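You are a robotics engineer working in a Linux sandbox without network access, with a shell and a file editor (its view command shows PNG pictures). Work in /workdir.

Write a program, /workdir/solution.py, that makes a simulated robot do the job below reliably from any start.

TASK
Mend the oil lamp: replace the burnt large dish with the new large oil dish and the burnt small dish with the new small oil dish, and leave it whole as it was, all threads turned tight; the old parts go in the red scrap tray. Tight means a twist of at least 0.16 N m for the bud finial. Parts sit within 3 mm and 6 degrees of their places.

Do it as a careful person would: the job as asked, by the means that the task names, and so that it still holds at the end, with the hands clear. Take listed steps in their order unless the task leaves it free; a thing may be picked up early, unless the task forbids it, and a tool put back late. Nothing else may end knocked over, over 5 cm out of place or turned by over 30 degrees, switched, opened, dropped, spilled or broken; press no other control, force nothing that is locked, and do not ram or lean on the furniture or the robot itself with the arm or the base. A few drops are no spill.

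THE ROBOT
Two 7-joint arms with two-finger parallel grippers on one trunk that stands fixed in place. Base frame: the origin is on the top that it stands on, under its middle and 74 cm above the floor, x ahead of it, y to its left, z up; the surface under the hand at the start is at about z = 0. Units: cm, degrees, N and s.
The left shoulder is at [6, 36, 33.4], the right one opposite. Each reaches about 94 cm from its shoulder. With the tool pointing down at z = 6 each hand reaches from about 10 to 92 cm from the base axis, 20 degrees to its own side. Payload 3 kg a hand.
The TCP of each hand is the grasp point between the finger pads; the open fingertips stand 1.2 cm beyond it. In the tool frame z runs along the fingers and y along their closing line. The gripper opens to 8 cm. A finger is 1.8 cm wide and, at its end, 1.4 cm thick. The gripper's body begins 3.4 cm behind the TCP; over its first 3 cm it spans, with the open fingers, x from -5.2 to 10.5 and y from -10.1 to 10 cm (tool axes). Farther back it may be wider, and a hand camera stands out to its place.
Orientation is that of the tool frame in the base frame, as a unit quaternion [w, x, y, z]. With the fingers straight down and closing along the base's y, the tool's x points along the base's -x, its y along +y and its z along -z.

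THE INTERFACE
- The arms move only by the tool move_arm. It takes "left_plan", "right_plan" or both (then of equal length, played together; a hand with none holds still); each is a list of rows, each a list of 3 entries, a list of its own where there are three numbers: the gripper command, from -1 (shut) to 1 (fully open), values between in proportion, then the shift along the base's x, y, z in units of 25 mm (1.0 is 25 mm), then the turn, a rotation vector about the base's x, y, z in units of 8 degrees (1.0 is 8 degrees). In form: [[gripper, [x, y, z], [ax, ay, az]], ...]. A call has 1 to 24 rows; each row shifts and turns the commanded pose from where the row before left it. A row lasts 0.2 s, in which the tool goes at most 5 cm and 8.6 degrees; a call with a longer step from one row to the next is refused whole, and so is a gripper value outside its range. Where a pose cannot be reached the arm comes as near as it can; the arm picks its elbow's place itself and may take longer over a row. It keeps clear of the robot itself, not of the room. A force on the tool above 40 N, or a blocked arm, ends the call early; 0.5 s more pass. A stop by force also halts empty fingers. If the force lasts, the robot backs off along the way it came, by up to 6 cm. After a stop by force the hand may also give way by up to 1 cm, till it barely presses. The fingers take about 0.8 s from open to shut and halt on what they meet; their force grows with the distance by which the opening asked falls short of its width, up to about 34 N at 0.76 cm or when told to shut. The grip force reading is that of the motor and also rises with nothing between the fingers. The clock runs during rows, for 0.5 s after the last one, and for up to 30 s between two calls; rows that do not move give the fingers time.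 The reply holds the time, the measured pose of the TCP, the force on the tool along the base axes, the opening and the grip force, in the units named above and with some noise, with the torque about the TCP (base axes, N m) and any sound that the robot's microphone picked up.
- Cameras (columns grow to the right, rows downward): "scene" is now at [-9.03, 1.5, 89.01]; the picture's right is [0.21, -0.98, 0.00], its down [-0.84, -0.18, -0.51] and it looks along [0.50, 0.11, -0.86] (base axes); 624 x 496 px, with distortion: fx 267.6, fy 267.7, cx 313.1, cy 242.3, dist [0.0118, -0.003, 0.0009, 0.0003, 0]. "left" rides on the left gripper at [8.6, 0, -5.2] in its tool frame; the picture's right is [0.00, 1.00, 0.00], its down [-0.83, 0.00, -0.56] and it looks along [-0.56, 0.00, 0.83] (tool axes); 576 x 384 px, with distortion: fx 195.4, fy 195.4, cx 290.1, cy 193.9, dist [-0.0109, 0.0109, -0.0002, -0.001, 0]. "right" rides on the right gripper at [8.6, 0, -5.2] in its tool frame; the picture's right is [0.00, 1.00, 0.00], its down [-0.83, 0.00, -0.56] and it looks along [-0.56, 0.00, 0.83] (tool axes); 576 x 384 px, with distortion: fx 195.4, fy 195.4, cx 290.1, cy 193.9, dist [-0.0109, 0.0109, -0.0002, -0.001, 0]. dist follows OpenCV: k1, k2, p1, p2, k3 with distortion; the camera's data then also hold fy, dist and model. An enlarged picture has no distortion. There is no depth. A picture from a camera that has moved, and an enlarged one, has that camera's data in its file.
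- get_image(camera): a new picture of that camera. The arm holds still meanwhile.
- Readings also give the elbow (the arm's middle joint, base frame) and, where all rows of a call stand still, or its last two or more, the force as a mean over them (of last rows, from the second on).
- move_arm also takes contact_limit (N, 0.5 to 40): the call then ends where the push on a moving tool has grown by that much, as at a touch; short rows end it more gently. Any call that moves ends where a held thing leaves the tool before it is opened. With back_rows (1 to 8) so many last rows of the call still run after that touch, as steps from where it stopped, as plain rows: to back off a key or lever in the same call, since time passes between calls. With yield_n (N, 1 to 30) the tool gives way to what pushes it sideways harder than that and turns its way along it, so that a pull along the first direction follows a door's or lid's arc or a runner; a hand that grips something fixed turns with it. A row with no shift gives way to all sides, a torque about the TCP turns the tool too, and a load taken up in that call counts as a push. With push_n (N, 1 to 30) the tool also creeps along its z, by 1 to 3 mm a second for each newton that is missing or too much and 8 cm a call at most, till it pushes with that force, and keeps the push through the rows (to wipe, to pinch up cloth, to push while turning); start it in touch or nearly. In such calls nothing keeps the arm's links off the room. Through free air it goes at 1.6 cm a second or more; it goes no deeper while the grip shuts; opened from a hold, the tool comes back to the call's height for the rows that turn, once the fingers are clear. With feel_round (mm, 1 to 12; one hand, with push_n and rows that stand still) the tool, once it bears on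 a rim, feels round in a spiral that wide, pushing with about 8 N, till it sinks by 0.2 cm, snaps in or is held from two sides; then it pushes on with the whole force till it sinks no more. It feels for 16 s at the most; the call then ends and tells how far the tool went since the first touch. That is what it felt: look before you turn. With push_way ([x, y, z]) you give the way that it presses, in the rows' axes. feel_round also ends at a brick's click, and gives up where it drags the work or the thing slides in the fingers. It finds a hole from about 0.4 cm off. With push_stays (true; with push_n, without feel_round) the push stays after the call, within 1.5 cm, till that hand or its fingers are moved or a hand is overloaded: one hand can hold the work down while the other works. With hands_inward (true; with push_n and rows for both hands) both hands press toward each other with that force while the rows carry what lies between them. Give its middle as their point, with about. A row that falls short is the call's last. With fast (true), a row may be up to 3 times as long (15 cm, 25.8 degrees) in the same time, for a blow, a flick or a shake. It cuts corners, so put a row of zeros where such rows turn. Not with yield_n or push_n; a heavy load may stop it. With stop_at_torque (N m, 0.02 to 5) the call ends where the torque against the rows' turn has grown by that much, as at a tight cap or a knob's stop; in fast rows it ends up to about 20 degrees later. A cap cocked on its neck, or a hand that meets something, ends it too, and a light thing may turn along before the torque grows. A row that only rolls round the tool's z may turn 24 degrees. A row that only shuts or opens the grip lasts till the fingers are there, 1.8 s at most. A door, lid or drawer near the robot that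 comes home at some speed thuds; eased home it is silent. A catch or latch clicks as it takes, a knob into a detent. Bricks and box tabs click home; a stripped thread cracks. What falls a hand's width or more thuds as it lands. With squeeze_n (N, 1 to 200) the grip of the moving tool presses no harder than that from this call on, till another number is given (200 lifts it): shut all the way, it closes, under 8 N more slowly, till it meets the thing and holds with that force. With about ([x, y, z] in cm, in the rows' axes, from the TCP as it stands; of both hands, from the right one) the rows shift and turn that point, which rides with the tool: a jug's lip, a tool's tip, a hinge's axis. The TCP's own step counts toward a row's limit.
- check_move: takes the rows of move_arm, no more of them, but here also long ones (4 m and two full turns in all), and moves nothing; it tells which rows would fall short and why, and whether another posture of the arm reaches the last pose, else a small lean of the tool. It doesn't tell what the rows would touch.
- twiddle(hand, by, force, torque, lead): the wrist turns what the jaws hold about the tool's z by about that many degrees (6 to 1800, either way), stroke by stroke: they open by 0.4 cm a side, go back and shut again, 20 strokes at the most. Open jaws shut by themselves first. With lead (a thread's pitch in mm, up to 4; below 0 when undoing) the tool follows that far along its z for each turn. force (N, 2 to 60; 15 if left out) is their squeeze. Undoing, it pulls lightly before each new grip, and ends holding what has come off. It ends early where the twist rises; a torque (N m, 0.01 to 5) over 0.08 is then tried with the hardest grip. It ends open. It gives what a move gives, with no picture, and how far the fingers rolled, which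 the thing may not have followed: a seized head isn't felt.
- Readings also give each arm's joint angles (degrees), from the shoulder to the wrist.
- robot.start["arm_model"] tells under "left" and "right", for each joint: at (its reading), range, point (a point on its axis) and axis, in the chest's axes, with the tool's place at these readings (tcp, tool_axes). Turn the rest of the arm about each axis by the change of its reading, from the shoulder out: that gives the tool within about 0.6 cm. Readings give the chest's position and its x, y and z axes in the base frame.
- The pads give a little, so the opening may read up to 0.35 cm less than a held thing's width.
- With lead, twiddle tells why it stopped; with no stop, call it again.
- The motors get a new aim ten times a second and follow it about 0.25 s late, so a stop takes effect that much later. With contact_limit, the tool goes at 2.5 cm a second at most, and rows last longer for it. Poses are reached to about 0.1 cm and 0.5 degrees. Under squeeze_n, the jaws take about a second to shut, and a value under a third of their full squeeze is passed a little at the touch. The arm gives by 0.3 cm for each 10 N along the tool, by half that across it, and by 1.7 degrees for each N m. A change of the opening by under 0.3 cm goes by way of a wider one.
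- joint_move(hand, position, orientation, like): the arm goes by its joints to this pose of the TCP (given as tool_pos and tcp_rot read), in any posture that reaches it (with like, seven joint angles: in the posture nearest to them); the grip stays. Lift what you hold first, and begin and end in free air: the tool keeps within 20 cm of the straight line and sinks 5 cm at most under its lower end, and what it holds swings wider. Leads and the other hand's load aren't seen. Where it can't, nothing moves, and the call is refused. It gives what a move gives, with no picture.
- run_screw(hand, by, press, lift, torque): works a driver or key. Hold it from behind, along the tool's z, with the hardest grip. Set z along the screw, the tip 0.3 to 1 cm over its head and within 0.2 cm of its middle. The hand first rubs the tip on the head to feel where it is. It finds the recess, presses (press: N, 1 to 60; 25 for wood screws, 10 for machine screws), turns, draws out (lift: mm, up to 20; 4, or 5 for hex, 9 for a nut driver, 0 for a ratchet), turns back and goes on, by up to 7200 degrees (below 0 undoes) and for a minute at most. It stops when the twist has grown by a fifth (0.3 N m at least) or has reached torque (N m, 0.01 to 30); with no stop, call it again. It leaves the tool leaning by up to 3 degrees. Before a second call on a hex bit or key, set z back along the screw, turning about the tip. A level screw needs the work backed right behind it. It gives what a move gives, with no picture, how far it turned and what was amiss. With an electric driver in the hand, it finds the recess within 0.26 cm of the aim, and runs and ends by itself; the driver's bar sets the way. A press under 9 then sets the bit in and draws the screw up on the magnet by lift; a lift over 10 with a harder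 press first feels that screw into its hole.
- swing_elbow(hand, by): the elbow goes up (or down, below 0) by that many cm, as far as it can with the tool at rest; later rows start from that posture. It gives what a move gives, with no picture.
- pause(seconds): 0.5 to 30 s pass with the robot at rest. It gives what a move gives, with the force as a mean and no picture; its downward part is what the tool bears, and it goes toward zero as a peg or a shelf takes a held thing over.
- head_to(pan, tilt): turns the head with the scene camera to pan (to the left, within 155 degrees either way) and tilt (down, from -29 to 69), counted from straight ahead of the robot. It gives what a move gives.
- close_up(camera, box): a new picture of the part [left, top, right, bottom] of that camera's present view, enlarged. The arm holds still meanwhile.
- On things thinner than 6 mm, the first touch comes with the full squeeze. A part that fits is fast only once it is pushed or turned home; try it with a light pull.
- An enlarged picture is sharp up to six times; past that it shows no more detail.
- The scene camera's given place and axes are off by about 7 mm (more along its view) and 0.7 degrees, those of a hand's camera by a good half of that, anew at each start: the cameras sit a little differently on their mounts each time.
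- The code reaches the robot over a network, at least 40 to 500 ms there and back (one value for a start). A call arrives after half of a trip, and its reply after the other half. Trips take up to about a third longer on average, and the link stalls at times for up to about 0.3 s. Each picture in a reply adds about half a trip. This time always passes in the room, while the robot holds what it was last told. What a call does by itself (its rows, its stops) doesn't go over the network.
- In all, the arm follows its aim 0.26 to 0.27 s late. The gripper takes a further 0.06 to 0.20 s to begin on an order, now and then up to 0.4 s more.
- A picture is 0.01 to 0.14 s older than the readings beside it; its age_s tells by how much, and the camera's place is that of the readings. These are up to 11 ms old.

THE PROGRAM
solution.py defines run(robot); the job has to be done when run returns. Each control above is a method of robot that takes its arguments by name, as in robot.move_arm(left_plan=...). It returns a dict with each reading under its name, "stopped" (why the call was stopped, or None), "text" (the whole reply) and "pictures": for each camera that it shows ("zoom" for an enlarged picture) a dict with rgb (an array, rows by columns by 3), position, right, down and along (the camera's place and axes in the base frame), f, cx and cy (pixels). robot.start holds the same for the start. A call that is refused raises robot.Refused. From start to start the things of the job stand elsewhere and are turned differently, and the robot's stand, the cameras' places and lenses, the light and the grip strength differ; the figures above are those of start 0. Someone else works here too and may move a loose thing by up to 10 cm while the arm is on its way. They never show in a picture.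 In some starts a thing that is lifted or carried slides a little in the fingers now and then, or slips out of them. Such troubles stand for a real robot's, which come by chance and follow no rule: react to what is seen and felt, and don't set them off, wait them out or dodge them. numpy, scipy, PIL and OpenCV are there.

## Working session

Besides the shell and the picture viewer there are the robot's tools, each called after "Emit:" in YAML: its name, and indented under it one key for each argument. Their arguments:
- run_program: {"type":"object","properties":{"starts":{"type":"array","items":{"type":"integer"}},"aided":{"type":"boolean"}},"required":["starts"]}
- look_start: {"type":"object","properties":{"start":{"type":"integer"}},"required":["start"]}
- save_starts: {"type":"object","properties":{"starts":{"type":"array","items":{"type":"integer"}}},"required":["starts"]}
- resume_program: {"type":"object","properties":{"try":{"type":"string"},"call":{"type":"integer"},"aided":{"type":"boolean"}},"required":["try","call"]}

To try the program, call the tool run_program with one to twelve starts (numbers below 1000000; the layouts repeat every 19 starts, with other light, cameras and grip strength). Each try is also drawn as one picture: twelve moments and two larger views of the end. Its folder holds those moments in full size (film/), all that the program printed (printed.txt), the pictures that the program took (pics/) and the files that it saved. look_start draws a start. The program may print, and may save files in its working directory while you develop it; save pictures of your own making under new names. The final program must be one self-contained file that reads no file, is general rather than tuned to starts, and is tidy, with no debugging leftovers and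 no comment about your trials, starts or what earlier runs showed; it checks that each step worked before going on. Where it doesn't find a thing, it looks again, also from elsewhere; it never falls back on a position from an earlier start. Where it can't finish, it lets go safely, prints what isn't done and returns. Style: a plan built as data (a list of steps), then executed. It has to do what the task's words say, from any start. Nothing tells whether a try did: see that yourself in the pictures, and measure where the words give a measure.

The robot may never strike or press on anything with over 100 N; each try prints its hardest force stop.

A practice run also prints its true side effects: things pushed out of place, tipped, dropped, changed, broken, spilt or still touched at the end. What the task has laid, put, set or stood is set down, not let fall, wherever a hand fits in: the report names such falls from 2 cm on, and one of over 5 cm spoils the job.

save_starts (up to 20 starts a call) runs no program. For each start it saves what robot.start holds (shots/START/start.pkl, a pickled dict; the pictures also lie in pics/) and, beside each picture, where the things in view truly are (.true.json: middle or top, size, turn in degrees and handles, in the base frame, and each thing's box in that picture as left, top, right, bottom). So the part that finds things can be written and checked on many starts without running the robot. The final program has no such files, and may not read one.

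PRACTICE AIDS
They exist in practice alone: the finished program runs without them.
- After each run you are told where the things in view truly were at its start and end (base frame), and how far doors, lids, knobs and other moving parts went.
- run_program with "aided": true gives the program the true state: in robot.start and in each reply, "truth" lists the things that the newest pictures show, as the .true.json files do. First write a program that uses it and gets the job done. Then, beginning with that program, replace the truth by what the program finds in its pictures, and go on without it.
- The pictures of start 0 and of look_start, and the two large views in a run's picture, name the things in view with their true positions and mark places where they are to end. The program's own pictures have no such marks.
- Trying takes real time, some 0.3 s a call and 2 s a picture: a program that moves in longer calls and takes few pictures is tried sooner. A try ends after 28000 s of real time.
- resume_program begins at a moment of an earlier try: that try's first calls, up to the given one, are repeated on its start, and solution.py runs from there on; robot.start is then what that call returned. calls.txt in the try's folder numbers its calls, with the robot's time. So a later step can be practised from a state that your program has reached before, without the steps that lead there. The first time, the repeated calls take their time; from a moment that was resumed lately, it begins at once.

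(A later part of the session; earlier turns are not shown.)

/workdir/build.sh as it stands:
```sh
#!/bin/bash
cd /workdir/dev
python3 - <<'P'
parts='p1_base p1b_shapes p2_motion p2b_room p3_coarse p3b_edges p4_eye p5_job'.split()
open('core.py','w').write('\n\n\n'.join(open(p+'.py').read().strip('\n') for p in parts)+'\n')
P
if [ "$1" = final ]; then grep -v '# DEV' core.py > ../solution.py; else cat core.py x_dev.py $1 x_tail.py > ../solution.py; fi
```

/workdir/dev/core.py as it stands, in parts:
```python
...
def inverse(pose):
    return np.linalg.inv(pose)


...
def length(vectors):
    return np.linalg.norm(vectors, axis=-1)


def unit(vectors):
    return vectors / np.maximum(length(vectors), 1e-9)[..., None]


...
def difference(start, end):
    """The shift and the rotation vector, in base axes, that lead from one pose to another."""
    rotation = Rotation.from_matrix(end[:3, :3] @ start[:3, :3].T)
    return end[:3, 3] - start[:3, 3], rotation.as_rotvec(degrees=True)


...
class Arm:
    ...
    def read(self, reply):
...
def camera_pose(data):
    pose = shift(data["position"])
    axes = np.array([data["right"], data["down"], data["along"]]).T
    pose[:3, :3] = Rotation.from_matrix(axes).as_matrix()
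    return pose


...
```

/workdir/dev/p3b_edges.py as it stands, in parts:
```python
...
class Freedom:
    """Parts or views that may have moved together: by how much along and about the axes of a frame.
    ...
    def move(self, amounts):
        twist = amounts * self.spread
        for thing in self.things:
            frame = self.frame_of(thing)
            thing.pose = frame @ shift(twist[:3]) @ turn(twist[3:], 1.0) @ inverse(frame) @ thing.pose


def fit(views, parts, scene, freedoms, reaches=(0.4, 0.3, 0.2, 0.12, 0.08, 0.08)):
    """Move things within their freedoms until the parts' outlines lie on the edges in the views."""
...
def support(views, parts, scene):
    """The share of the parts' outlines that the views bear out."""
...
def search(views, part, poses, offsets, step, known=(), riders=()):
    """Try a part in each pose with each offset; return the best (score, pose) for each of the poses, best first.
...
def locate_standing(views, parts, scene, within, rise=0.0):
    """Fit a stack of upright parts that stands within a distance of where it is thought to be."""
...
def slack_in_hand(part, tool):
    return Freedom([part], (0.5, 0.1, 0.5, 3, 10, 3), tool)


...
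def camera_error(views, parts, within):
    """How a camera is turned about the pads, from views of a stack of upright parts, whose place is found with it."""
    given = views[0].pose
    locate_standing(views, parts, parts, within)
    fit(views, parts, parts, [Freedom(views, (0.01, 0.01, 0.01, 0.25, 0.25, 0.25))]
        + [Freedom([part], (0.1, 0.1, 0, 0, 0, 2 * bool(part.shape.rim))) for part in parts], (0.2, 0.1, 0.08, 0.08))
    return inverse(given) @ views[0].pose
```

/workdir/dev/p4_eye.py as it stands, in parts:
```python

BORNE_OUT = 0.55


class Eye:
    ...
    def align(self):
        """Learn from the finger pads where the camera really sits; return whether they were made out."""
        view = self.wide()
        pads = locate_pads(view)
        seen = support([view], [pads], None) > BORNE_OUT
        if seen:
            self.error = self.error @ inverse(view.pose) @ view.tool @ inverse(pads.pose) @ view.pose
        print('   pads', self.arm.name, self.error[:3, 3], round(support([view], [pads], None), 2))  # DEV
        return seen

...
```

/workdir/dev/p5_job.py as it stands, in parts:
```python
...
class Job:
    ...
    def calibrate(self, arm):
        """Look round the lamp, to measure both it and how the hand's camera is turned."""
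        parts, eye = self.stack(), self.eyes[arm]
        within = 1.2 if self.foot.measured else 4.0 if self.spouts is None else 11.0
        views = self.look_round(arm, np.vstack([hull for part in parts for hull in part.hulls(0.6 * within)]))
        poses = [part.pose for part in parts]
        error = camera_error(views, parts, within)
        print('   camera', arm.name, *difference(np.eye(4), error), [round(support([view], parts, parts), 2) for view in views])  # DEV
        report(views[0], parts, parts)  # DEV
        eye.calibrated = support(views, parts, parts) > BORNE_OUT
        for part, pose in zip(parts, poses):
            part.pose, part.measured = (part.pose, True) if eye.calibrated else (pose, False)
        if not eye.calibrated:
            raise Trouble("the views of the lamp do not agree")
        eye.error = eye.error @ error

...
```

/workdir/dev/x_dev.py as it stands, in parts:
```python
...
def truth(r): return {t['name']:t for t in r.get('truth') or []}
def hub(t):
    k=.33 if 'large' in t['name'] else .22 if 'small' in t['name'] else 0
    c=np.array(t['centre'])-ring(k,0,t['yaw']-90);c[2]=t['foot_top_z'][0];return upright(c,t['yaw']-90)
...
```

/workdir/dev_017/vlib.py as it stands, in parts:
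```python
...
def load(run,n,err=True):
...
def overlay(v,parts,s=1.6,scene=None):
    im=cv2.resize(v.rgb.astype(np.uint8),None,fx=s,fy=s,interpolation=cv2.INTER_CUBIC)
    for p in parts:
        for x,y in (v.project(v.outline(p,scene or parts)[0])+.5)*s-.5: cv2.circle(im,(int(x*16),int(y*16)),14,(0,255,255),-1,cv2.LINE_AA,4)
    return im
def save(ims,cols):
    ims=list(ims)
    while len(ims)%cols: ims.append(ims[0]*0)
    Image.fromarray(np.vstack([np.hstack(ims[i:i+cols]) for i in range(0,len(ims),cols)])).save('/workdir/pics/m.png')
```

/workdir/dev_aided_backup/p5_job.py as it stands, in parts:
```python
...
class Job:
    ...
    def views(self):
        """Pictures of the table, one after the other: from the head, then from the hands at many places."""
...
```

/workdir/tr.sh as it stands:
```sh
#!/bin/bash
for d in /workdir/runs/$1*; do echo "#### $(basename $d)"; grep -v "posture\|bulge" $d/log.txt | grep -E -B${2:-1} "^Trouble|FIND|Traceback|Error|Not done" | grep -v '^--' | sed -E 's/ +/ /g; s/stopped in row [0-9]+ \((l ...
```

```bash
cd /workdir && cat > /tmp/h7.py <<'E'
exec(open('/workdir/dev/vlib.py').read())
ims=[]
for run,n in (('032_start38',34),('037_start3',3)):
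    V=[load(run,n+k)[0] for k in range(4)];parts=load(run,n)[1]
    for v in V:
        t=v.truth.get('oil lamp foot');print(run,t and (t['centre'],t['yaw']),v.tool[:3,3],v.d['pic']['age_s'],round(support([v],parts,parts),2),(inverse(v.tool)@camera_pose(v.d['pic']))[:3,3])
        ims.append(overlay(v,parts,.85))
save(ims,4)
E
OPENBLAS_NUM_THREADS=1 python3 /tmp/h7.py; sed -n 10,45p runs/037_start3/calls.txt | tr '\n' ';'; sed -n 18,32p runs/037_start3/log.txt | cut -c1-100
```

```text
032_start38 ([18.1, 2.9, 5.7], -101.0) [18.02  2.78 27.12] 0.051 0.76 [ 8.66  0.03 -5.24]
032_start38 ([18.1, 2.9, 5.7], -101.0) [19.   -8.11 25.07] 0.048 0.77 [ 8.68  0.01 -5.2 ]
032_start38 ([18.1, 2.9, 5.7], -101.0) [24.83 -8.34 20.91] 0.031 0.32 [ 8.59 -0.02 -5.27]
032_start38 ([18.1, 2.9, 5.7], -101.0) [18.03  3.24 27.46] 0.048 0.36 [ 8.6  -0.03 -5.27]
037_start3 ([39.5, -23.8, 5.7], -65.0) [ 33.61 -13.57  23.09] 0.035 0.81 [ 8.65  0.05 -5.25]
037_start3 ([39.5, -23.8, 5.7], -65.0) [ 35.29 -31.68  20.3 ] 0.044 0.59 [ 8.65 -0.03 -5.23]
037_start3 ([39.5, -23.8, 5.7], -65.0) [ 40.23 -25.22  29.62] 0.031 0.45 [ 8.61 -0.05 -5.26]
037_start3 ([39.5, -23.8, 5.7], -65.0) [ 51.96 -18.66  23.08] 0.056 0.52 [ 8.58 -0.   -5.27]
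10 16.2 s move_arm;11 17.7 s joint_move;12 19.9 s move_arm;13 21.5 s joint_move;14 23.7 s move_arm;15 24.5 s move_arm;16 24.6 s close_up;17 26.8 s move_arm;18 28.2 s move_arm;19 29.0 s move_arm;20 29.1 s close_up;21 31.4 s move_arm;22 32.9 s joint_move;23 34.9 s move_arm;24 35.7 s move_arm;25 35.8 s close_up;26 38.1 s move_arm;27 39.3 s move_arm;28 40.1 s move_arm;29 40.2 s close_up;30 44.1 s move_arm;31 44.2 s close_up;32 45.5 s move_arm;33 47.9 s move_arm;34 48.8 s move_arm;35 49.6 s move_arm;36 50.6 s move_arm;37 51.8 s move_arm;38 54.8 s move_arm;39 56.2 s move_arm;40 58.8 s move_arm;41 59.8 s move_arm;42 60.8 s move_arm;43 63.8 s move_arm;44 65.3 s move_arm;45 67.9 s move_arm;== unscrew the finial 40.1 16.2
   v7 finial lamp sup 0.89 0.90 err [-0.16  0.14  0.  ] lean 0.0/0 BIG
   v7 finial lamp sup 0.71 0.71 err [-0.12  0.19  0.  ] lean 0.0/0 BIG
   undo 0.00 F [ 6.   3.8 -2.2] w 2.42 
   undo 0.06 F [ 6.   3.1 -0.3] w 2.41 
   undo 0.12 F [ 6.4  4.2 -0.9] w 2.43 
   undo 0.19 F [6.3 1.6 1.7] w 2.43 
   undo 0.25 F [ 1.7 10.3  2.9] w 2.42 
   undo 0.31 F [ 1.5  3.8 -0.4] w 2.44 
   undo 0.38 F [0.7 2.  1. ] w 2.41 
   undo 0.44 F [0.4 0.  0.5] w 2.41 
   undo 0.50 F [1.5 0.4 0.1] w 2.42 
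   STOP left 130.1 stopped in row 4 (left hand): the force on the tool changed by as much as was ask
   undo 0.56 F [ 1.1  2.9 -1. ] w 2.4 
   v8 finial hand sup 0.91 0.91 err [-0.02  0.07  0.02] lean 1.2/1
```

View /workdir/pics/m.png

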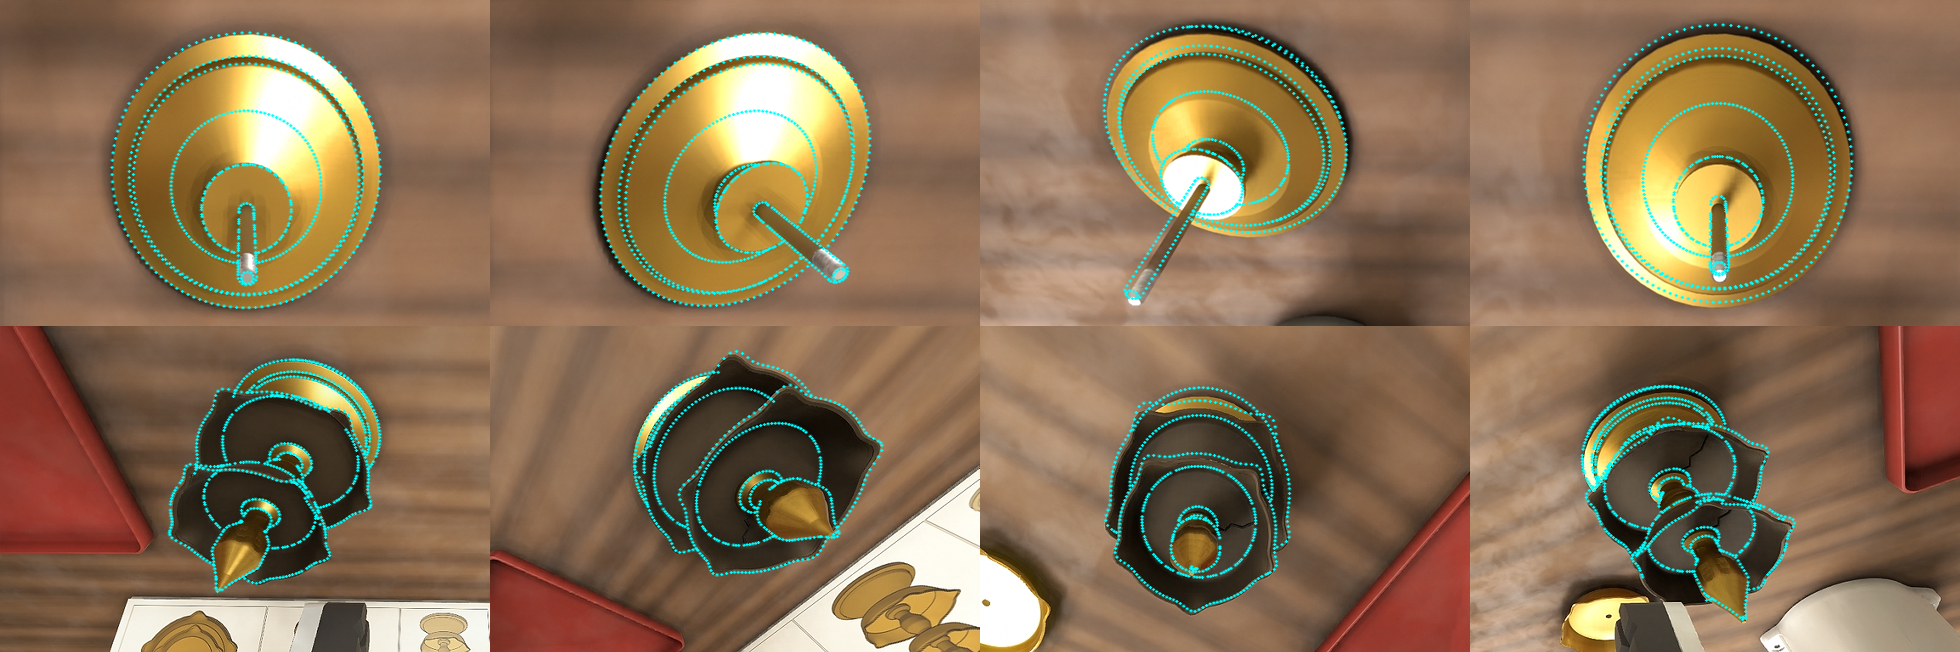

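```bash
cd /workdir && nproc && cat > /tmp/h8.py <<'E'
exec(open('/workdir/dev/vlib.py').read())
def own(parts,s=.1): return [Freedom([part], (s, s, 0, 0, 0, 2 * bool(part.shape.rim))) for part in parts]
def A(V,P):
    fit(V,P,P,[Freedom(V,(.01,.01,.01,.25,.25,.25))]+own(P),(.2,.1,.08,.08))
def B(V,P):
    c=Freedom(V,(.01,.01,.01,.4,.4,.4))
    fit(V,P,P,[c,Freedom(P,(.3,.3,0,0,0,0),np.eye(4))],(.8,.6,.5,.4,.3,.2))
    A(V,P)
def C(V,P):
    c=Freedom(V,(.01,.01,.01,.3,.3,.3))
    fit(V,P,P,[c,Freedom(P,(.3,.3,0,0,0,0),np.eye(4))]+own(P,.05),(.8,.6,.5,.4,.3,.2,.1,.08,.08))
jobs=[]
for d in sorted(glob.glob('/workdir/runs/0[23]*/log.txt')):
    run=d.split('/')[-2]
    if run<'024' or run=='037_start16': continue
    L=open(d).read().split('\n')
    jobs+=[(run,int(L[i+1].split()[0][1:])) for i,l in enumerate(L) if l.startswith('   camera')]
k=int(sys.argv[1]);rng=np.random.default_rng(k);out=[]
for run,n in jobs[k::2]:
    V=[load(run,n+j)[0] for j in range(4)];P=load(run,n)[1]
    for p in P:p.measured=True
    B(V,P);B(V,P);T=V+P;ref=[t.pose for t in T];s0=min(support([v],P,P) for v in V)
    if s0<.74: print(run,n,s0)
    for mag in (.6,1.2,1.8):
        for t,p in zip(T,ref): t.pose=p
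        Freedom(V,(0,0,0,1,1,1)).move(np.r_[0,0,0,mag*unit(rng.normal(size=3))])
        locate_standing(V,P,P,1.2);st=[t.pose for t in T];row=[mag,len(P)]
        for f in (A,B,C):
            for t,p in zip(T,st): t.pose=p
            t0=time.time();f(V,P);row+=[length(difference(V[0].pose,ref[0])[1]),min(support([v],P,P) for v in V),time.time()-t0]
        out.append(row)
np.save(f'/tmp/h8_{k}.npy',out)
E
export OPENBLAS_NUM_THREADS=1; python3 /tmp/h8.py 0 & python3 /tmp/h8.py 1; wait; python3 - <<'E'
import numpy as np
np.set_printoptions(suppress=True,precision=2,linewidth=200)
R=np.vstack([np.load(f'/tmp/h8_{k}.npy') for k in (0,1)])
for m in (.6,1.2,1.8):
    r=R[R[:,0]==m];print(m,len(r),[(int((r[:,3+3*j]<.68).sum()),np.percentile(r[:,2+3*j],[50,90,100]),r[:,4+3*j].mean().round(1)) for j in range(3)])
print(R[(R[:,6]<.68)|(R[:,9]<.68)])
E
```

```text
2
0.6 45 [(5, array([0.02, 0.1 , 0.43]), np.float64(0.5)), (0, array([0.02, 0.04, 0.08]), np.float64(1.1)), (0, array([0.01, 0.02, 0.03]), np.float64(1.0))]
1.2 45 [(37, array([0.88, 1.09, 1.29]), np.float64(0.5)), (1, array([0.02, 0.04, 0.77]), np.float64(1.1)), (1, array([0.01, 0.03, 0.8 ]), np.float64(1.0))]
1.8 45 [(45, array([1.56, 1.72, 1.84]), np.float64(0.5)), (8, array([0.03, 0.56, 1.18]), np.float64(1.1)), (10, array([0.02, 0.98, 1.21]), np.float64(1.0))]
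[[1.8  5.   1.69 0.21 0.54 0.48 0.38 1.17 0.94 0.3  1.09]
 [1.8  3.   1.59 0.23 0.31 1.07 0.26 0.7  1.11 0.27 0.68]
 [1.2  1.   0.95 0.24 0.1  0.77 0.24 0.25 0.8  0.24 0.23]
 [1.8  1.   1.69 0.16 0.11 1.03 0.23 0.27 1.14 0.23 0.25]
 [1.8  3.   1.73 0.28 0.31 0.05 0.82 0.71 0.17 0.65 0.66]
 [1.8  5.   1.65 0.32 0.51 0.62 0.43 1.12 0.91 0.39 1.05]
 [1.8  5.   1.4  0.31 0.54 0.34 0.46 1.24 0.03 0.81 1.24]
 [1.8  1.   1.57 0.2  0.12 1.18 0.19 0.27 1.21 0.19 0.26]
 [1.8  3.   1.71 0.27 0.33 0.9  0.3  0.73 1.   0.28 0.69]
 [1.8  5.   1.69 0.3  0.54 0.03 0.85 1.26 1.09 0.37 1.18]
 [1.8  5.   1.55 0.28 0.51 0.44 0.43 1.15 0.33 0.48 1.08]
 [1.8  5.   1.56 0.26 0.52 0.04 0.82 1.14 0.22 0.55 1.08]]
```

```bash
cd /workdir && python3 - <<'E'
s=open('/tmp/h8.py').read()
s=s.replace('jobs=[]','''def mk(reaches):
    def f(V,P):
        c=Freedom(V,(.01,.01,.01,.3,.3,.3))
        fit(V,P,P,[c,Freedom(P,(.3,.3,0,0,0,0),np.eye(4))],reaches)
        fit(V,P,P,[c]+own(P),(.2,.1,.08,.08))
    return f
VAR=[mk(np.linspace(1,.2,12)),mk(np.linspace(1.5,.2,12)),mk(np.geomspace(2.5,.2,14))]
jobs=[]''').replace('for f in (A,B,C)','for f in VAR')
open('/tmp/h8.py','w').write(s)
E
export OPENBLAS_NUM_THREADS=1; python3 /tmp/h8.py 0 & python3 /tmp/h8.py 1; wait; python3 - <<'E'
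import numpy as np
np.set_printoptions(suppress=True,precision=2,linewidth=200)
R=np.vstack([np.load(f'/tmp/h8_{k}.npy') for k in (0,1)])
for m in (.6,1.2,1.8):
    r=R[R[:,0]==m];print(m,len(r),[(int((r[:,3+3*j]<.68).sum()),np.percentile(r[:,2+3*j],[50,90,100]),r[:,4+3*j].mean().round(1)) for j in range(3)])
E
```

```text
0.6 45 [(0, array([0.02, 0.04, 0.09]), np.float64(1.8)), (0, array([0.02, 0.04, 0.09]), np.float64(1.9)), (0, array([0.02, 0.04, 0.09]), np.float64(2.1))]
1.2 45 [(0, array([0.02, 0.04, 0.07]), np.float64(1.8)), (0, array([0.02, 0.04, 0.07]), np.float64(1.8)), (0, array([0.02, 0.04, 0.07]), np.float64(2.1))]
1.8 45 [(0, array([0.02, 0.05, 0.06]), np.float64(1.8)), (0, array([0.02, 0.05, 0.06]), np.float64(1.8)), (0, array([0.02, 0.05, 0.06]), np.float64(2.1))]
```

```bash
cd /workdir/dev && python3 - <<'E'
def sub(f,a,b):
    s=open(f).read(); assert s.count(a)==1,(f,a,s.count(a)); open(f,'w').write(s.replace(a,b))
sub('p3b_edges.py','''    given = views[0].pose
    locate_standing(views, parts, parts, within)
    fit(views, parts, parts, [Freedom(views, (0.01, 0.01, 0.01, 0.25, 0.25, 0.25))]
        + [Freedom([part], (0.1, 0.1, 0, 0, 0, 2 * bool(part.shape.rim))) for part in parts], (0.2, 0.1, 0.08, 0.08))
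''','''    given, camera = views[0].pose, Freedom(views, (0.01, 0.01, 0.01, 0.3, 0.3, 0.3))
    locate_standing(views, parts, parts, within)
    fit(views, parts, parts, [camera, Freedom(parts, (0.3, 0.3, 0, 0, 0, 0), np.eye(4))], np.linspace(1.2, 0.2, 12))
    play = [Freedom([part], (0.1, 0.1, 0, 0, 0, 2 * bool(part.shape.rim))) for part in parts]
    fit(views, parts, parts, [camera, *play], (0.2, 0.1, 0.08, 0.08))
''')
sub('p4_eye.py','''BORNE_OUT = 0.55
''','''BORNE_OUT, PLAIN_TO_SEE = 0.55, 0.7     # shares of an outline that the pictures must show
''')
sub('p4_eye.py','[pads], None) > BORNE_OUT','[pads], None) > PLAIN_TO_SEE')
sub('p5_job.py','''        eye.calibrated = support(views, parts, parts) > BORNE_OUT
''','''        eye.calibrated = sum(support([view], parts, parts) > BORNE_OUT for view in views) >= 3
''')
E
cd .. && ./build.sh && grep BIG runs/0{2[6-9],3}*/log.txt | grep -v 037_start16 | python3 -c "
import sys,re,numpy as np
for l in sys.stdin:
    e=np.array(re.search(r'err \[(.*?)\]',l).group(1).split(),float);s=float(re.search(r'sup ([0-9.]+)',l).group(1))
    if np.linalg.norm(e)>.22 and s>.55: print(l[5:].strip().replace('/log.txt:','')[:140])"
```

```text
029_start14   v25 burnt large dish tray sup 0.64 0.64 err [-0.01 -0.53  0.4 ] lean 0.0/0 BIG
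029_start14   v26 burnt large dish tray sup 0.60 0.60 err [-0.1  -0.58  0.4 ] lean 0.0/0 BIG
029_start22   v49 finial hand sup 0.87 0.87 err [-0.05 -0.24 -0.05] lean 0.7/0 BIG
032_start43   v10 finial hand sup 0.88 0.88 err [-0.08 -0.17 -0.12] lean 0.5/1 BIG
032_start43   v50 finial hand sup 0.86 0.86 err [-0.12 -0.2  -0.05] lean 1.1/0 BIG
032_start51   v12 burnt small dish hand sup 0.74 0.74 err [-0.15  0.36 -0.35] lean 1.1/2 BIG
032_start55   v39 stem hand sup 0.83 0.83 err [-0.07 -0.2  -0.08] lean 0.3/0 BIG
033_start76   v61 finial hand sup 0.82 0.82 err [ 0.18  0.08 -0.17] lean 0.9/0 BIG
033_start81   v49 finial hand sup 0.89 0.89 err [-0.09 -0.21 -0.12] lean 0.6/0 BIG
035_start1001   v21 burnt large dish lamp sup 0.84 0.78 err [0.24 0.07 0.  ] lean 0.0/0 BIG
035_start1004   v17 burnt small dish hand sup 0.72 0.72 err [-0.21  0.35 -0.38] lean 0.9/3 BIG
037_start1   v14 burnt small dish hand sup 0.76 0.76 err [-0.16  0.26 -0.11] lean 2.4/0 BIG
037_start2   v12 burnt small dish hand sup 0.73 0.73 err [-0.01  0.4  -0.31] lean 1.7/2 BIG
037_start2   v14 burnt small dish hand sup 0.78 0.78 err [-0.24  0.15 -0.25] lean 0.8/2 BIG
037_start3   v7 finial lamp sup 0.71 0.71 err [-0.12  0.19  0.  ] lean 0.0/0 BIG
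```

Emit:
run_program:
  starts: [16,21,92,38,3,91,94,73,72,83,84,86]
  aided: true

```text
start 16: the program ran to its end; ended at 1163 s after 660 calls; force stops 0; side effects: none; picture: runs/038_start16/film.png
truly, at the start (base frame, cm): oil lamp foot middle [21.3, -31.3, 5.7], turned -107.0 degrees; large oil dish middle [16.1, -10.5, 1.0], turned -29.0 degrees; small oil dish middle [17.2, 8.2, 1.0], turned -49.0 degrees; bud finial middle [21.3, -31.3, 13.5], turned -107.0 degrees; burnt large dish middle [21.0, -31.2, 5.4], turned -107.0 degrees; burnt small dish middle [21.1, -31.2, 11.3], turned -107.0 degrees; leaflet middle [57.5, -33.6, 13.3], turned -89.0 degrees
truly, at the end (base frame, cm): oil lamp foot middle [21.3, -31.2, 5.7], turned -108.0 degrees; large oil dish middle [21.1, -31.5, 5.4], turned -36.0 degrees; small oil dish middle [21.1, -31.5, 11.3], turned -36.0 degrees; bud finial middle [21.3, -31.2, 13.5], turned -115.0 degrees; burnt large dish middle [18.5, -56.5, 1.4], turned -141.0 degrees; burnt small dish middle [30.9, -56.0, 1.4], turned 114.0 degrees; red scrap tray middle [24.0, -56.0, 1.1], turned -90.0 degrees
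0 troubles / The lamp is mended.

start 21: the program ran to its end; ended at 599 s after 374 calls; force stops 0; side effects: none; picture: runs/038_start21/film.png
truly, at the start (base frame, cm): oil lamp foot middle [40.6, -15.1, 5.7], turned -34.0 degrees; large oil dish middle [13.6, -16.1, 1.0], turned -161.0 degrees; lamp stem middle [40.6, -15.1, 7.5], turned -34.0 degrees; small oil dish middle [27.9, 9.1, 1.0], turned 124.0 degrees; bud finial middle [40.6, -15.1, 13.5], turned -34.0 degrees; burnt large dish middle [40.4, -15.4, 5.4], turned -34.0 degrees; burnt small dish middle [40.5, -15.3, 11.3], turned -34.0 degrees; scrap top [56.6, -36.8, 0.4], turned -45.0 degrees; leaflet middle [62.6, 3.4, 13.3], turned -45.0 degrees; red scrap tray middle [56.6, -36.8, 1.1], turned -45.0 degrees
truly, at the end (base frame, cm): oil lamp foot middle [40.6, -15.2, 5.7], turned -34.0 degrees; large oil dish middle [40.6, -14.9, 5.4], turned -178.0 degrees; lamp stem middle [40.6, -15.2, 7.5], turned -123.0 degrees; small oil dish middle [40.8, -15.2, 11.3], turned 109.0 degrees; bud finial middle [40.6, -15.2, 13.5], turned 174.0 degrees; burnt large dish middle [61.1, -34.4, 1.4], turned -144.0 degrees; burnt small dish middle [48.3, -38.6, 1.4], turned 5.0 degrees; scrap top [56.6, -36.8, 0.4], turned -45.0 degrees
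0 troubles / The lamp is mended.

start 92: the program ran to its end; ended at 969 s after 620 calls; force stops 0; side effects: none; picture: runs/038_start92/film.png
truly, at the start (base frame, cm): oil lamp foot middle [21.3, -31.3, 5.7], turned -107.0 degrees; large oil dish middle [16.1, -10.5, 1.0], turned -29.0 degrees; lamp stem middle [21.3, -31.3, 7.5], turned -107.0 degrees; small oil dish middle [17.2, 8.2, 1.0], turned -49.0 degrees; bud finial middle [21.3, -31.3, 13.5], turned -107.0 degrees; burnt large dish middle [21.0, -31.2, 5.4], turned -107.0 degrees; burnt small dish middle [21.1, -31.2, 11.3], turned -107.0 degrees; leaflet middle [57.5, -33.6, 13.3], turned -89.0 degrees
truly, at the end (base frame, cm): oil lamp foot middle [21.3, -31.3, 5.7], turned -107.0 degrees; large oil dish middle [21.1, -31.6, 5.4], turned -37.0 degrees; lamp stem middle [21.3, -31.3, 7.5], turned -162.0 degrees; small oil dish middle [21.2, -31.6, 11.3], turned -35.0 degrees; bud finial middle [21.3, -31.3, 13.5], turned -105.0 degrees; burnt large dish middle [18.9, -56.4, 1.4], turned -140.0 degrees; burnt small dish middle [31.0, -55.7, 1.4], turned -171.0 degrees; red scrap tray middle [24.0, -56.0, 1.1], turned -90.0 degrees
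0 troubles / The lamp is mended.

start 38: the program ran to its end; ended at 757 s after 427 calls; force stops 0; side effects: none; picture: runs/038_start38/film.png
truly, at the start (base frame, cm): oil lamp foot middle [18.1, 2.9, 5.7], turned -102.0 degrees; large oil dish middle [21.8, 53.3, 1.0], turned -80.0 degrees; small oil dish middle [35.7, 25.2, 1.0], turned -61.0 degrees; bud finial middle [18.1, 2.9, 13.5], turned -102.0 degrees; burnt large dish middle [17.7, 3.0, 5.4], turned -102.0 degrees; burnt small dish middle [17.8, 3.0, 11.3], turned -102.0 degrees; scrap top [29.0, -21.0, 0.4], turned -90.0 degrees; leaflet middle [58.1, 15.4, 13.3], turned -87.0 degrees
truly, at the end (base frame, cm): oil lamp foot middle [18.0, 2.9, 5.7], turned -102.0 degrees; large oil dish middle [18.0, 3.3, 5.4], turned -174.0 degrees; small oil dish middle [17.9, 2.7, 11.3], turned -30.0 degrees; bud finial middle [18.0, 2.9, 13.5], turned 48.0 degrees; burnt large dish middle [34.3, -21.1, 1.4], turned 24.0 degrees; burnt small dish middle [21.5, -20.8, 1.4], turned -97.0 degrees; scrap top [29.0, -21.0, 0.4], turned -90.0 degrees; red scrap tray middle [29.0, -21.0, 1.1], turned -90.0 degrees
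1 troubles / The lamp is mended.

start 3: the program ran to its end; ended at 595 s after 383 calls; force stops 0; side effects: none; picture: runs/038_start3/film.png
truly, at the start (base frame, cm): oil lamp foot middle [39.5, -23.8, 5.7], turned -65.0 degrees; large oil dish middle [20.5, -11.4, 1.0], turned 178.0 degrees; lamp stem middle [39.5, -23.8, 7.5], turned -65.0 degrees; small oil dish middle [49.4, 8.7, 1.0], turned -157.0 degrees; bud finial middle [39.5, -23.8, 13.5], turned -65.0 degrees; burnt large dish middle [39.2, -23.9, 5.4], turned -65.0 degrees; burnt small dish middle [39.3, -23.9, 11.3], turned -65.0 degrees; scrap top [39.0, -51.0, 0.4], turned -90.0 degrees; red scrap tray middle [39.0, -51.0, 1.1], turned -90.0 degrees; leaflet middle [70.9, -27.1, 13.3], turned -91.0 degrees
truly, at the end (base frame, cm): oil lamp foot middle [39.5, -23.7, 5.7], turned -65.0 degrees; large oil dish middle [39.6, -23.4, 5.4], turned 151.0 degrees; lamp stem middle [39.5, -23.7, 7.5], turned -58.0 degrees; small oil dish middle [39.6, -23.5, 11.3], turned 152.0 degrees; bud finial middle [39.5, -23.7, 13.5], turned 108.0 degrees; burnt large dish middle [43.9, -51.0, 1.4], turned -69.0 degrees; burnt small dish middle [31.9, -46.9, 1.4], turned -55.0 degrees; scrap top [39.0, -51.0, 0.4], turned -90.0 degrees; red scrap tray middle [39.0, -51.0, 1.1], turned -90.0 degrees
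1 troubles / The lamp is mended.

start 91: the program ran to its end; ended at 699 s after 431 calls; force stops 0; side effects: none; picture: runs/038_start91/film.png
truly, at the start (base frame, cm): oil lamp foot middle [25.4, -27.2, 5.7], turned -52.0 degrees; large oil dish middle [19.8, -4.4, 1.0], turned 29.0 degrees; lamp stem middle [25.4, -27.2, 7.5], turned -52.0 degrees; small oil dish middle [37.5, 22.9, 1.0], turned -161.0 degrees; bud finial middle [25.4, -27.2, 13.5], turned -52.0 degrees; burnt large dish middle [25.1, -27.4, 5.4], turned -52.0 degrees; burnt small dish middle [25.2, -27.4, 11.3], turned -52.0 degrees; scrap top [34.0, -56.0, 0.4], turned -90.0 degrees; red scrap tray middle [34.0, -56.0, 1.1], turned -90.0 degrees; leaflet middle [55.6, -22.7, 13.3], turned -95.0 degrees
truly, at the end (base frame, cm): oil lamp foot middle [25.5, -27.2, 5.7], turned -53.0 degrees; large oil dish middle [25.6, -27.6, 5.4], turned 18.0 degrees; small oil dish middle [25.2, -27.4, 11.3], turned -53.0 degrees; bud finial middle [25.5, -27.2, 13.5], turned 69.0 degrees; burnt large dish middle [38.9, -56.1, 1.4], turned -144.0 degrees; burnt small dish middle [27.1, -60.0, 1.4], turned 156.0 degrees; scrap top [34.0, -56.0, 0.4], turned -90.0 degrees; red scrap tray middle [34.0, -56.0, 1.1], turned -90.0 degrees
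1 troubles / The lamp is mended.

start 94: the program ran to its end; ended at 655 s after 372 calls; force stops 0; side effects: none; picture: runs/038_start94/film.png
truly, at the start (base frame, cm): oil lamp foot middle [28.3, -27.5, 5.7], turned -111.0 degrees; large oil dish middle [19.9, -5.9, 1.0], turned 27.0 degrees; lamp stem middle [28.3, -27.5, 7.5], turned -111.0 degrees; small oil dish middle [18.2, 10.5, 1.0], turned -144.0 degrees; bud finial middle [28.3, -27.5, 13.5], turned -111.0 degrees; burnt large dish middle [28.0, -27.4, 5.4], turned -111.0 degrees; burnt small dish middle [28.0, -27.4, 11.3], turned -111.0 degrees; scrap top [29.0, -56.0, 0.4], turned -90.0 degrees; leaflet middle [54.9, -20.1, 13.3], turned -95.0 degrees; red scrap tray middle [29.0, -56.0, 1.1], turned -90.0 degrees
truly, at the end (base frame, cm): oil lamp foot middle [28.3, -27.5, 5.7], turned -111.0 degrees; large oil dish middle [28.4, -27.8, 5.4], turned 32.0 degrees; small oil dish middle [28.1, -27.8, 11.3], turned -40.0 degrees; bud finial middle [28.3, -27.5, 13.5], turned 10.0 degrees; burnt large dish middle [34.4, -54.0, 1.4], turned 114.0 degrees; burnt small dish middle [22.3, -59.9, 1.4], turned -156.0 degrees; scrap top [29.0, -56.0, 0.4], turned -90.0 degrees; red scrap tray middle [29.0, -56.0, 1.1], turned -90.0 degrees
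1 troubles / The lamp is mended.

start 73: the program ran to its end; ended at 977 s after 626 calls; force stops 0; side effects: none; picture: runs/038_start73/film.png
truly, at the start (base frame, cm): oil lamp foot middle [21.3, -31.3, 5.7], turned -107.0 degrees; large oil dish middle [16.1, -10.5, 1.0], turned -29.0 degrees; small oil dish middle [17.2, 8.2, 1.0], turned -49.0 degrees; bud finial middle [21.3, -31.3, 13.5], turned -107.0 degrees; burnt large dish middle [21.0, -31.2, 5.4], turned -107.0 degrees; burnt small dish middle [21.1, -31.2, 11.3], turned -107.0 degrees; leaflet middle [57.5, -33.6, 13.3], turned -89.0 degrees
truly, at the end (base frame, cm): oil lamp foot middle [21.3, -31.2, 5.7], turned -107.0 degrees; large oil dish middle [21.1, -31.6, 5.4], turned -35.0 degrees; small oil dish middle [21.1, -31.4, 11.3], turned -35.0 degrees; bud finial middle [21.3, -31.2, 13.5], turned -109.0 degrees; burnt large dish middle [18.6, -55.8, 1.4], turned -141.0 degrees; burnt small dish middle [30.6, -55.8, 1.4], turned -170.0 degrees; red scrap tray middle [24.0, -56.0, 1.1], turned -90.0 degrees
0 troubles / The lamp is mended.

start 72: the program ran to its end; ended at 661 s after 394 calls; force stops 0; side effects: none; picture: runs/038_start72/film.png
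truly, at the start (base frame, cm): oil lamp foot middle [25.4, -27.2, 5.7], turned -52.0 degrees; large oil dish middle [19.8, -4.4, 1.0], turned 29.0 degrees; small oil dish middle [37.5, 22.9, 1.0], turned -161.0 degrees; bud finial middle [25.4, -27.2, 13.5], turned -52.0 degrees; burnt large dish middle [25.1, -27.4, 5.4], turned -52.0 degrees; burnt small dish middle [25.2, -27.4, 11.3], turned -52.0 degrees; scrap top [34.0, -56.0, 0.4], turned -90.0 degrees; leaflet middle [55.6, -22.7, 13.3], turned -95.0 degrees; red scrap tray middle [34.0, -56.0, 1.1], turned -90.0 degrees
truly, at the end (base frame, cm): oil lamp foot middle [25.3, -27.2, 5.7], turned -52.0 degrees; large oil dish middle [25.5, -27.5, 5.4], turned 20.0 degrees; lamp stem middle [25.4, -27.2, 7.5], turned -143.0 degrees; small oil dish middle [25.1, -27.4, 11.3], turned -53.0 degrees; bud finial middle [25.3, -27.2, 13.5], turned 72.0 degrees; burnt large dish middle [38.7, -56.1, 1.4], turned -144.0 degrees; burnt small dish middle [27.2, -60.1, 1.4], turned 156.0 degrees; scrap top [34.0, -56.0, 0.4], turned -90.0 degrees; red scrap tray middle [34.0, -56.0, 1.1], turned -90.0 degrees
0 troubles / The lamp is mended.

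start 83: the program ran to its end; ended at 732 s after 393 calls; force stops 0; side effects: none; picture: runs/038_start83/film.png
truly, at the start (base frame, cm): oil lamp foot middle [32.6, -19.5, 5.7], turned -155.0 degrees; large oil dish middle [38.2, 25.2, 1.0], turned -81.0 degrees; lamp stem middle [32.6, -19.5, 7.5], turned -155.0 degrees; small oil dish middle [20.4, 17.1, 1.0], turned 127.0 degrees; bud finial middle [32.6, -19.5, 13.5], turned -155.0 degrees; burnt large dish middle [32.5, -19.2, 5.4], turned -155.0 degrees; burnt small dish middle [32.5, -19.3, 11.3], turned -155.0 degrees; scrap top [34.0, -46.0, 0.4], turned -90.0 degrees; leaflet middle [56.4, -8.6, 13.3], turned -99.0 degrees; red scrap tray middle [34.0, -46.0, 1.1], turned -90.0 degrees
truly, at the end (base frame, cm): oil lamp foot middle [32.6, -19.6, 5.7], turned -155.0 degrees; large oil dish middle [32.5, -19.9, 5.4], turned -11.0 degrees; lamp stem middle [32.6, -19.6, 7.5], turned -154.0 degrees; small oil dish middle [32.5, -19.4, 11.3], turned -155.0 degrees; bud finial middle [32.6, -19.6, 13.5], turned -128.0 degrees; burnt large dish middle [39.4, -44.1, 1.4], turned 54.0 degrees; burnt small dish middle [27.5, -49.9, 1.4], turned 129.0 degrees; scrap top [34.0, -46.0, 0.4], turned -90.0 degrees; red scrap tray middle [34.0, -46.0, 1.1], turned -90.0 degrees
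0 troubles / The lamp is mended.

start 84: the program ran to its end; ended at 680 s after 351 calls; force stops 0; side effects: none; picture: runs/038_start84/film.png
truly, at the start (base frame, cm): oil lamp foot middle [28.8, -21.3, 5.7], turned -60.0 degrees; large oil dish middle [13.0, -12.5, 1.0], turned 142.0 degrees; lamp stem middle [28.8, -21.3, 7.5], turned -60.0 degrees; small oil dish middle [27.5, 6.5, 1.0], turned 141.0 degrees; bud finial middle [28.8, -21.3, 13.5], turned -60.0 degrees; burnt large dish middle [28.5, -21.4, 5.4], turned -60.0 degrees; burnt small dish middle [28.6, -21.4, 11.3], turned -60.0 degrees; scrap top [56.6, -36.8, 0.4], turned -45.0 degrees; leaflet middle [59.3, -2.4, 13.3], turned -48.0 degrees
truly, at the end (base frame, cm): oil lamp foot middle [28.8, -21.3, 5.7], turned -59.0 degrees; large oil dish middle [29.0, -21.1, 5.4], turned 156.0 degrees; lamp stem middle [28.8, -21.3, 7.5], turned -22.0 degrees; small oil dish middle [29.1, -21.4, 11.3], turned 84.0 degrees; bud finial middle [28.8, -21.3, 13.5], turned 89.0 degrees; burnt large dish middle [60.1, -33.5, 1.4], turned -39.0 degrees; burnt small dish middle [51.8, -41.9, 1.4], turned -54.0 degrees; scrap top [56.6, -36.8, 0.4], turned -45.0 degrees; red scrap tray middle [56.6, -36.8, 1.1], turned -45.0 degrees
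0 troubles / The lamp is mended.

start 86: the program ran to its end; ended at 588 s after 344 calls; force stops 0; side effects: none; picture: runs/038_start86/film.png
truly, at the start (base frame, cm): oil lamp foot middle [19.3, -10.0, 5.7], turned -85.0 degrees; large oil dish middle [18.4, 11.6, 1.0], turned -69.0 degrees; small oil dish middle [29.6, 35.1, 1.0], turned -119.0 degrees; bud finial middle [19.3, -10.0, 13.5], turned -85.0 degrees; burnt large dish middle [19.0, -10.0, 5.4], turned -85.0 degrees; burnt small dish middle [19.0, -10.0, 11.3], turned -85.0 degrees; scrap top [34.0, -36.0, 0.4], turned -90.0 degrees; leaflet middle [61.6, 0.6, 13.3], turned -73.0 degrees; red scrap tray middle [34.0, -36.0, 1.1], turned -90.0 degrees
truly, at the end (base frame, cm): oil lamp foot middle [19.3, -10.0, 5.7], turned -85.0 degrees; large oil dish middle [19.3, -10.2, 5.4], turned -13.0 degrees; small oil dish middle [19.2, -10.1, 11.3], turned -12.0 degrees; bud finial middle [19.3, -10.0, 13.5], turned -60.0 degrees; burnt large dish middle [39.2, -36.1, 1.4], turned -39.0 degrees; burnt small dish middle [26.8, -39.9, 1.4], turned -39.0 degrees; scrap top [34.0, -36.0, 0.4], turned -90.0 degrees; red scrap tray middle [34.0, -36.0, 1.1], turned -90.0 degrees
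0 troubles / The lamp is mended.
```

```bash
cd /workdir && ./tr.sh 038 | cut -c1-180; grep -h "   camera\|pads" runs/038*/log.txt | cut -c1-110 | awk '/camera/{print} /pads/{printf "%s ",$NF}'; cat > big.sh <<'E'
grep BIG runs/$1*/log.txt | python3 -c "
import sys,re,numpy as np
for l in sys.stdin:
    e=np.array(re.search(r'err \[(.*?)\]',l).group(1).split(),float);s=float(re.search(r'sup ([0-9.]+)',l).group(1))
    if np.linalg.norm(e)>.22: print(l[5:].strip().replace('/log.txt:','')[:140])"
E
bash big.sh 038
```

```text
#### 038_start16
#### 038_start21
#### 038_start3
 at grip F [ 0. -0.7 -0.2] w 1.27 
Trouble: the new small dish slipped out of the left hand
 lead 1.0 [48.19 7.59] last [49.35 8.55 6.02]
 FIND v42 new small dish n 578 sup 0.91 [47.55 7.27 0.99] err [-0.05 0.06 -0.01] lean 0.0/0
#### 038_start38
 at grip F [ 0.5 0.8 -0.4] w 1.3 
Trouble: the left hand did not get hold of the new small dish
#### 038_start72
#### 038_start73
#### 038_start83
#### 038_start84
#### 038_start86
#### 038_start91
 lower 5.89 F [ 1.2 0.8 -1.1] w 0.33 : the force on the tool changed 
Trouble: the new large dish does not go all the way down
#### 038_start92
#### 038_start94
 lower 0.59 F [-0.1 1.3 0. ] w 0.34 : the force on the tool changed 
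Trouble: the new small dish does not go over the rod
0.88 0.88    camera left [-0.08  0.   -0.01] [ 0.02  0.34 -0.19] [0.87, 0.83, 0.82, 0.87]
0.91 0.9    camera left [ 0.05 -0.04  0.  ] [-0.2  -0.41  0.06] [0.85, 0.85, 0.83, 0.85]
0.87 0.91    camera left [ 0.01  0.05 -0.08] [ 0.53 -0.05  0.03] [0.89, 0.85, 0.87, 0.87]
0.91 0.92    camera right [ 0.05  0.   -0.01] [ 0.01 -0.31  0.2 ] [0.75, 0.8, 0.8, 0.87]
   camera left [ 0.02  0.01 -0.02] [ 0.31 -0.04  0.08] [0.81, 0.77, 0.8, 0.79]
0.89 0.89    camera left [ 0.02  0.01 -0.06] [0.05 0.03 0.06] [0.89, 0.86, 0.87, 0.86]
0.92 0.86    camera left [ 0.06 -0.04 -0.06] [-0.21 -0.38  0.14] [0.85, 0.83, 0.88, 0.85]
0.9 0.89    camera left [ 0.02  0.03 -0.04] [ 0.25 -0.21  0.01] [0.89, 0.83, 0.87, 0.86]
   camera right [-0.   -0.03 -0.02] [ 0.04 -0.04 -0.11] [0.87, 0.9, 0.84, 0.87]
0.92 0.91    camera left [ 0.06 -0.09  0.01] [-0.53 -0.34  0.03] [0.82, 0.84, 0.88, 0.84]
0.89 0.88    camera left [-0.05  0.07 -0.04] [ 0.37  0.33 -0.09] [0.86, 0.88, 0.88, 0.86]
0.92 0.91    camera left [-0.02  0.05 -0.03] [ 0.12 -0.21 -0.11] [0.86, 0.84, 0.87, 0.84]
0.91 0.88    camera left [-0.07  0.   -0.04] [-0.02  0.19 -0.12] [0.85, 0.82, 0.84, 0.88]
0.89 0.87    camera left [ 0.   -0.01 -0.01] [-0.19 -0.06 -0.05] [0.8, 0.84, 0.87, 0.84]
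038_start3   v12 burnt small dish hand sup 0.76 0.76 err [-0.04  0.42 -0.31] lean 2.3/3 BIG
038_start94   v9 finial hand sup 0.89 0.89 err [ 0.19 -0.01 -0.15] lean 1.5/1 BIG
```

```bash
cd /workdir && for i in 38 91 94; do echo "## $i"; grep -v "^      \|posture" runs/038_start$i/log.txt | grep -B12 -A8 "^Trouble" | cut -c1-120; done; cat > /tmp/h9.py <<'E'
exec(open('/workdir/dev/vlib.py').read())
ims=[]
for run,n in (('038_start3',12),('037_start2',12),('035_start1004',17)):
    v,P=load(run,n);ims.append(overlay(v,P,1.1))
for run,n in (('038_start3',12),('037_start2',12),('035_start1004',17)):
    v,P=load(run,n);p=P[0];t=v.truth['burnt small dish'];p.pose=hub(t)
    fit([v],P,P,[slack_in_hand(p,v.tool)]);print(support([v],P,P),(p.pose-hub(t))[:3,3]);ims.append(overlay(v,P,1.1))
save(ims,3)
E
OPENBLAS_NUM_THREADS=1 python3 /tmp/h9.py
```

```text
## 38
   STOP right 512.1 stopped in row 4 (right hand): the force on the tool changed by as much as was asked; the commanded 
   lower 0.35 F [-0.5 -0.5 -1.4] w 2.57 ): the force on the tool changed
   lower -0.00 F [-0.8  0.7 -3. ] w 2.57 
   STOP right 519.2 stopped in row 19 (right hand): the force on the tool changed by as much as was asked; the commanded
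   lower 0.42 F [-0.2  0.1 -1.7] w 2.57 d): the force on the tool change
   v45 stem lamp sup 0.85 0.86 err [-0.07  0.06  0.  ] lean 0.0/0
== fit the new small dish 478.4 522.6
new small dish left lamp None 1.44
   v46 new small dish table sup 0.88 0.88 err [0.01 0.07 0.  ] lean 0.0/0
new small dish left lamp None 1.08
   v47 new small dish table sup 0.87 0.87 err [ 0.01  0.1  -0.  ] lean 0.0/0
   at grip F [ 0.5  0.8 -0.4] w 1.3 
Trouble: the left hand did not get hold of the new small dish
new small dish right lamp None 0.73
   v48 new small dish table sup 0.76 0.76 err [-0.01 -0.02 -0.  ] lean 0.0/0
   at grip F [ 0.1 -0.6  0.6] w 1.28 
   v49 new small dish hand sup 0.79 0.79 err [ 0.07  0.04 -0.03] lean 1.9/2
   v50 stem lamp sup 0.91 0.93 err [-0.01  0.07  0.  ] lean 0.0/0
   v51 new small dish hand sup 0.80 0.80 err [-0.03  0.06 -0.08] lean 4.6/4
   v52 new small dish hand sup 0.81 0.81 err [ 0.    0.03 -0.03] lean 4.1/4
   lower 0.05 F [-0.4  0.3  0.1] w 0.31 
## 91
   at grip F [-0.8 -0.4 -0.6] w 1.32 
   v33 new large dish hand sup 0.81 0.81 err [ 0.1  -0.04  0.01] lean 1.2/1
   v34 foot lamp sup 0.80 0.80 err [-0.   -0.12  0.  ] lean 0.0/0
   v35 new large dish hand sup 0.76 0.76 err [0.05 0.02 0.06] lean 0.4/1
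   v36 new large dish hand sup 0.78 0.78 err [0.06 0.03 0.05] lean 0.5/1
   lower -0.14 F [ 0.9 -0.2 -2.3] w 0.33 
   STOP left 414.5 stopped in row 4 (left hand): the force on the tool changed by as much as was asked; the commanded po
   lower 5.93 F [ 0.  -0.1 -0.9] w 0.33 : the force on the tool changed 
   STOP left 417.8 stopped in row 2 (left hand): the force on the tool changed by as much as was asked; the commanded po
   lower 5.92 F [-0.3 -0.2 -1.8] w 0.33 : the force on the tool changed 
   STOP left 420.2 stopped in row 2 (left hand): the force on the tool changed by as much as was asked; the commanded po
   lower 5.89 F [ 1.2  0.8 -1.1] w 0.33 : the force on the tool changed 
Trouble: the new large dish does not go all the way down
   v37 foot lamp sup 0.80 0.80 err [ 0.   -0.13  0.  ] lean 0.0/0
   v38 new large dish hand sup 0.76 0.76 err [ 0.11 -0.02  0.01] lean 0.5/1
   v39 new large dish hand sup 0.75 0.75 err [ 0.11 -0.01 -0.01] lean 0.7/1
   lower -0.05 F [-0.1  0.9 -2.2] w 0.33 
   STOP left 438.5 stopped in row 19 (left hand): the force on the tool changed by as much as was asked; the commanded p
   lower 0.32 F [-0.4  0.8 -0.4] w 0.32 ): the force on the tool changed
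   v40 new large dish lamp sup 0.83 0.73 err [ 0.01 -0.08  0.  ] lean 0.0/0
== fit the stem 442.1 384.7
## 94
   v41 new small dish table sup 0.86 0.86 err [ 0.04 -0.08 -0.  ] lean 0.0/0
   at grip F [ 0.2 -0.7 -0.1] w 1.28 
   v42 new small dish hand sup 0.92 0.92 err [ 0.06 -0.11 -0.02] lean 2.1/2
   v43 stem lamp sup 0.82 0.85 err [0.07 0.   0.  ] lean 0.0/0
   v44 new small dish hand sup 0.79 0.79 err [0.02 0.09 0.05] lean 0.5/0
   v45 new small dish hand sup 0.77 0.77 err [0.01 0.1  0.04] lean 0.3/0
   STOP left 454.2 stopped in row 2 (left hand): the force on the tool changed by as much as was asked; the commanded po
   lower 0.69 F [-1.   1.4 -0.4] w 0.34 : the force on the tool changed 
   STOP left 457.2 stopped in row 4 (left hand): the force on the tool changed by as much as was asked; the commanded po
   lower 0.69 F [-0.3 -0.4 -1.8] w 0.34 : the force on the tool changed 
   STOP left 460.0 stopped in row 3 (left hand): the force on the tool changed by as much as was asked; the commanded po
   lower 0.59 F [-0.1  1.3  0. ] w 0.34 : the force on the tool changed 
Trouble: the new small dish does not go over the rod
   v46 stem lamp sup 0.82 0.86 err [0.06 0.01 0.  ] lean 0.0/0
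   v47 new small dish hand sup 0.81 0.81 err [0.03 0.05 0.07] lean 0.4/1
   v48 new small dish hand sup 0.72 0.72 err [0.01 0.09 0.07] lean 0.6/1
   STOP left 473.8 stopped in row 3 (left hand): the force on the tool changed by as much as was asked; the commanded po
   lower 0.67 F [ 1.1  0.4 -0.2] w 0.3 : the force on the tool changed 
   lower -0.06 F [-0.4  0.1 -0.4] w 0.33 
   STOP left 478.9 stopped in row 5 (left hand): the force on the tool changed by as much as was asked; the commanded po
   lower 0.40 F [ 0.3 -0.7 -0.1] w 0.32 : the force on the tool changed 
0.7543849752559738 [ 0.01  0.4  -0.  ]
0.7602651305214803 [ 0.04  0.38 -0.  ]
0.688601183679567 [-0.02  0.29  0.04]
```

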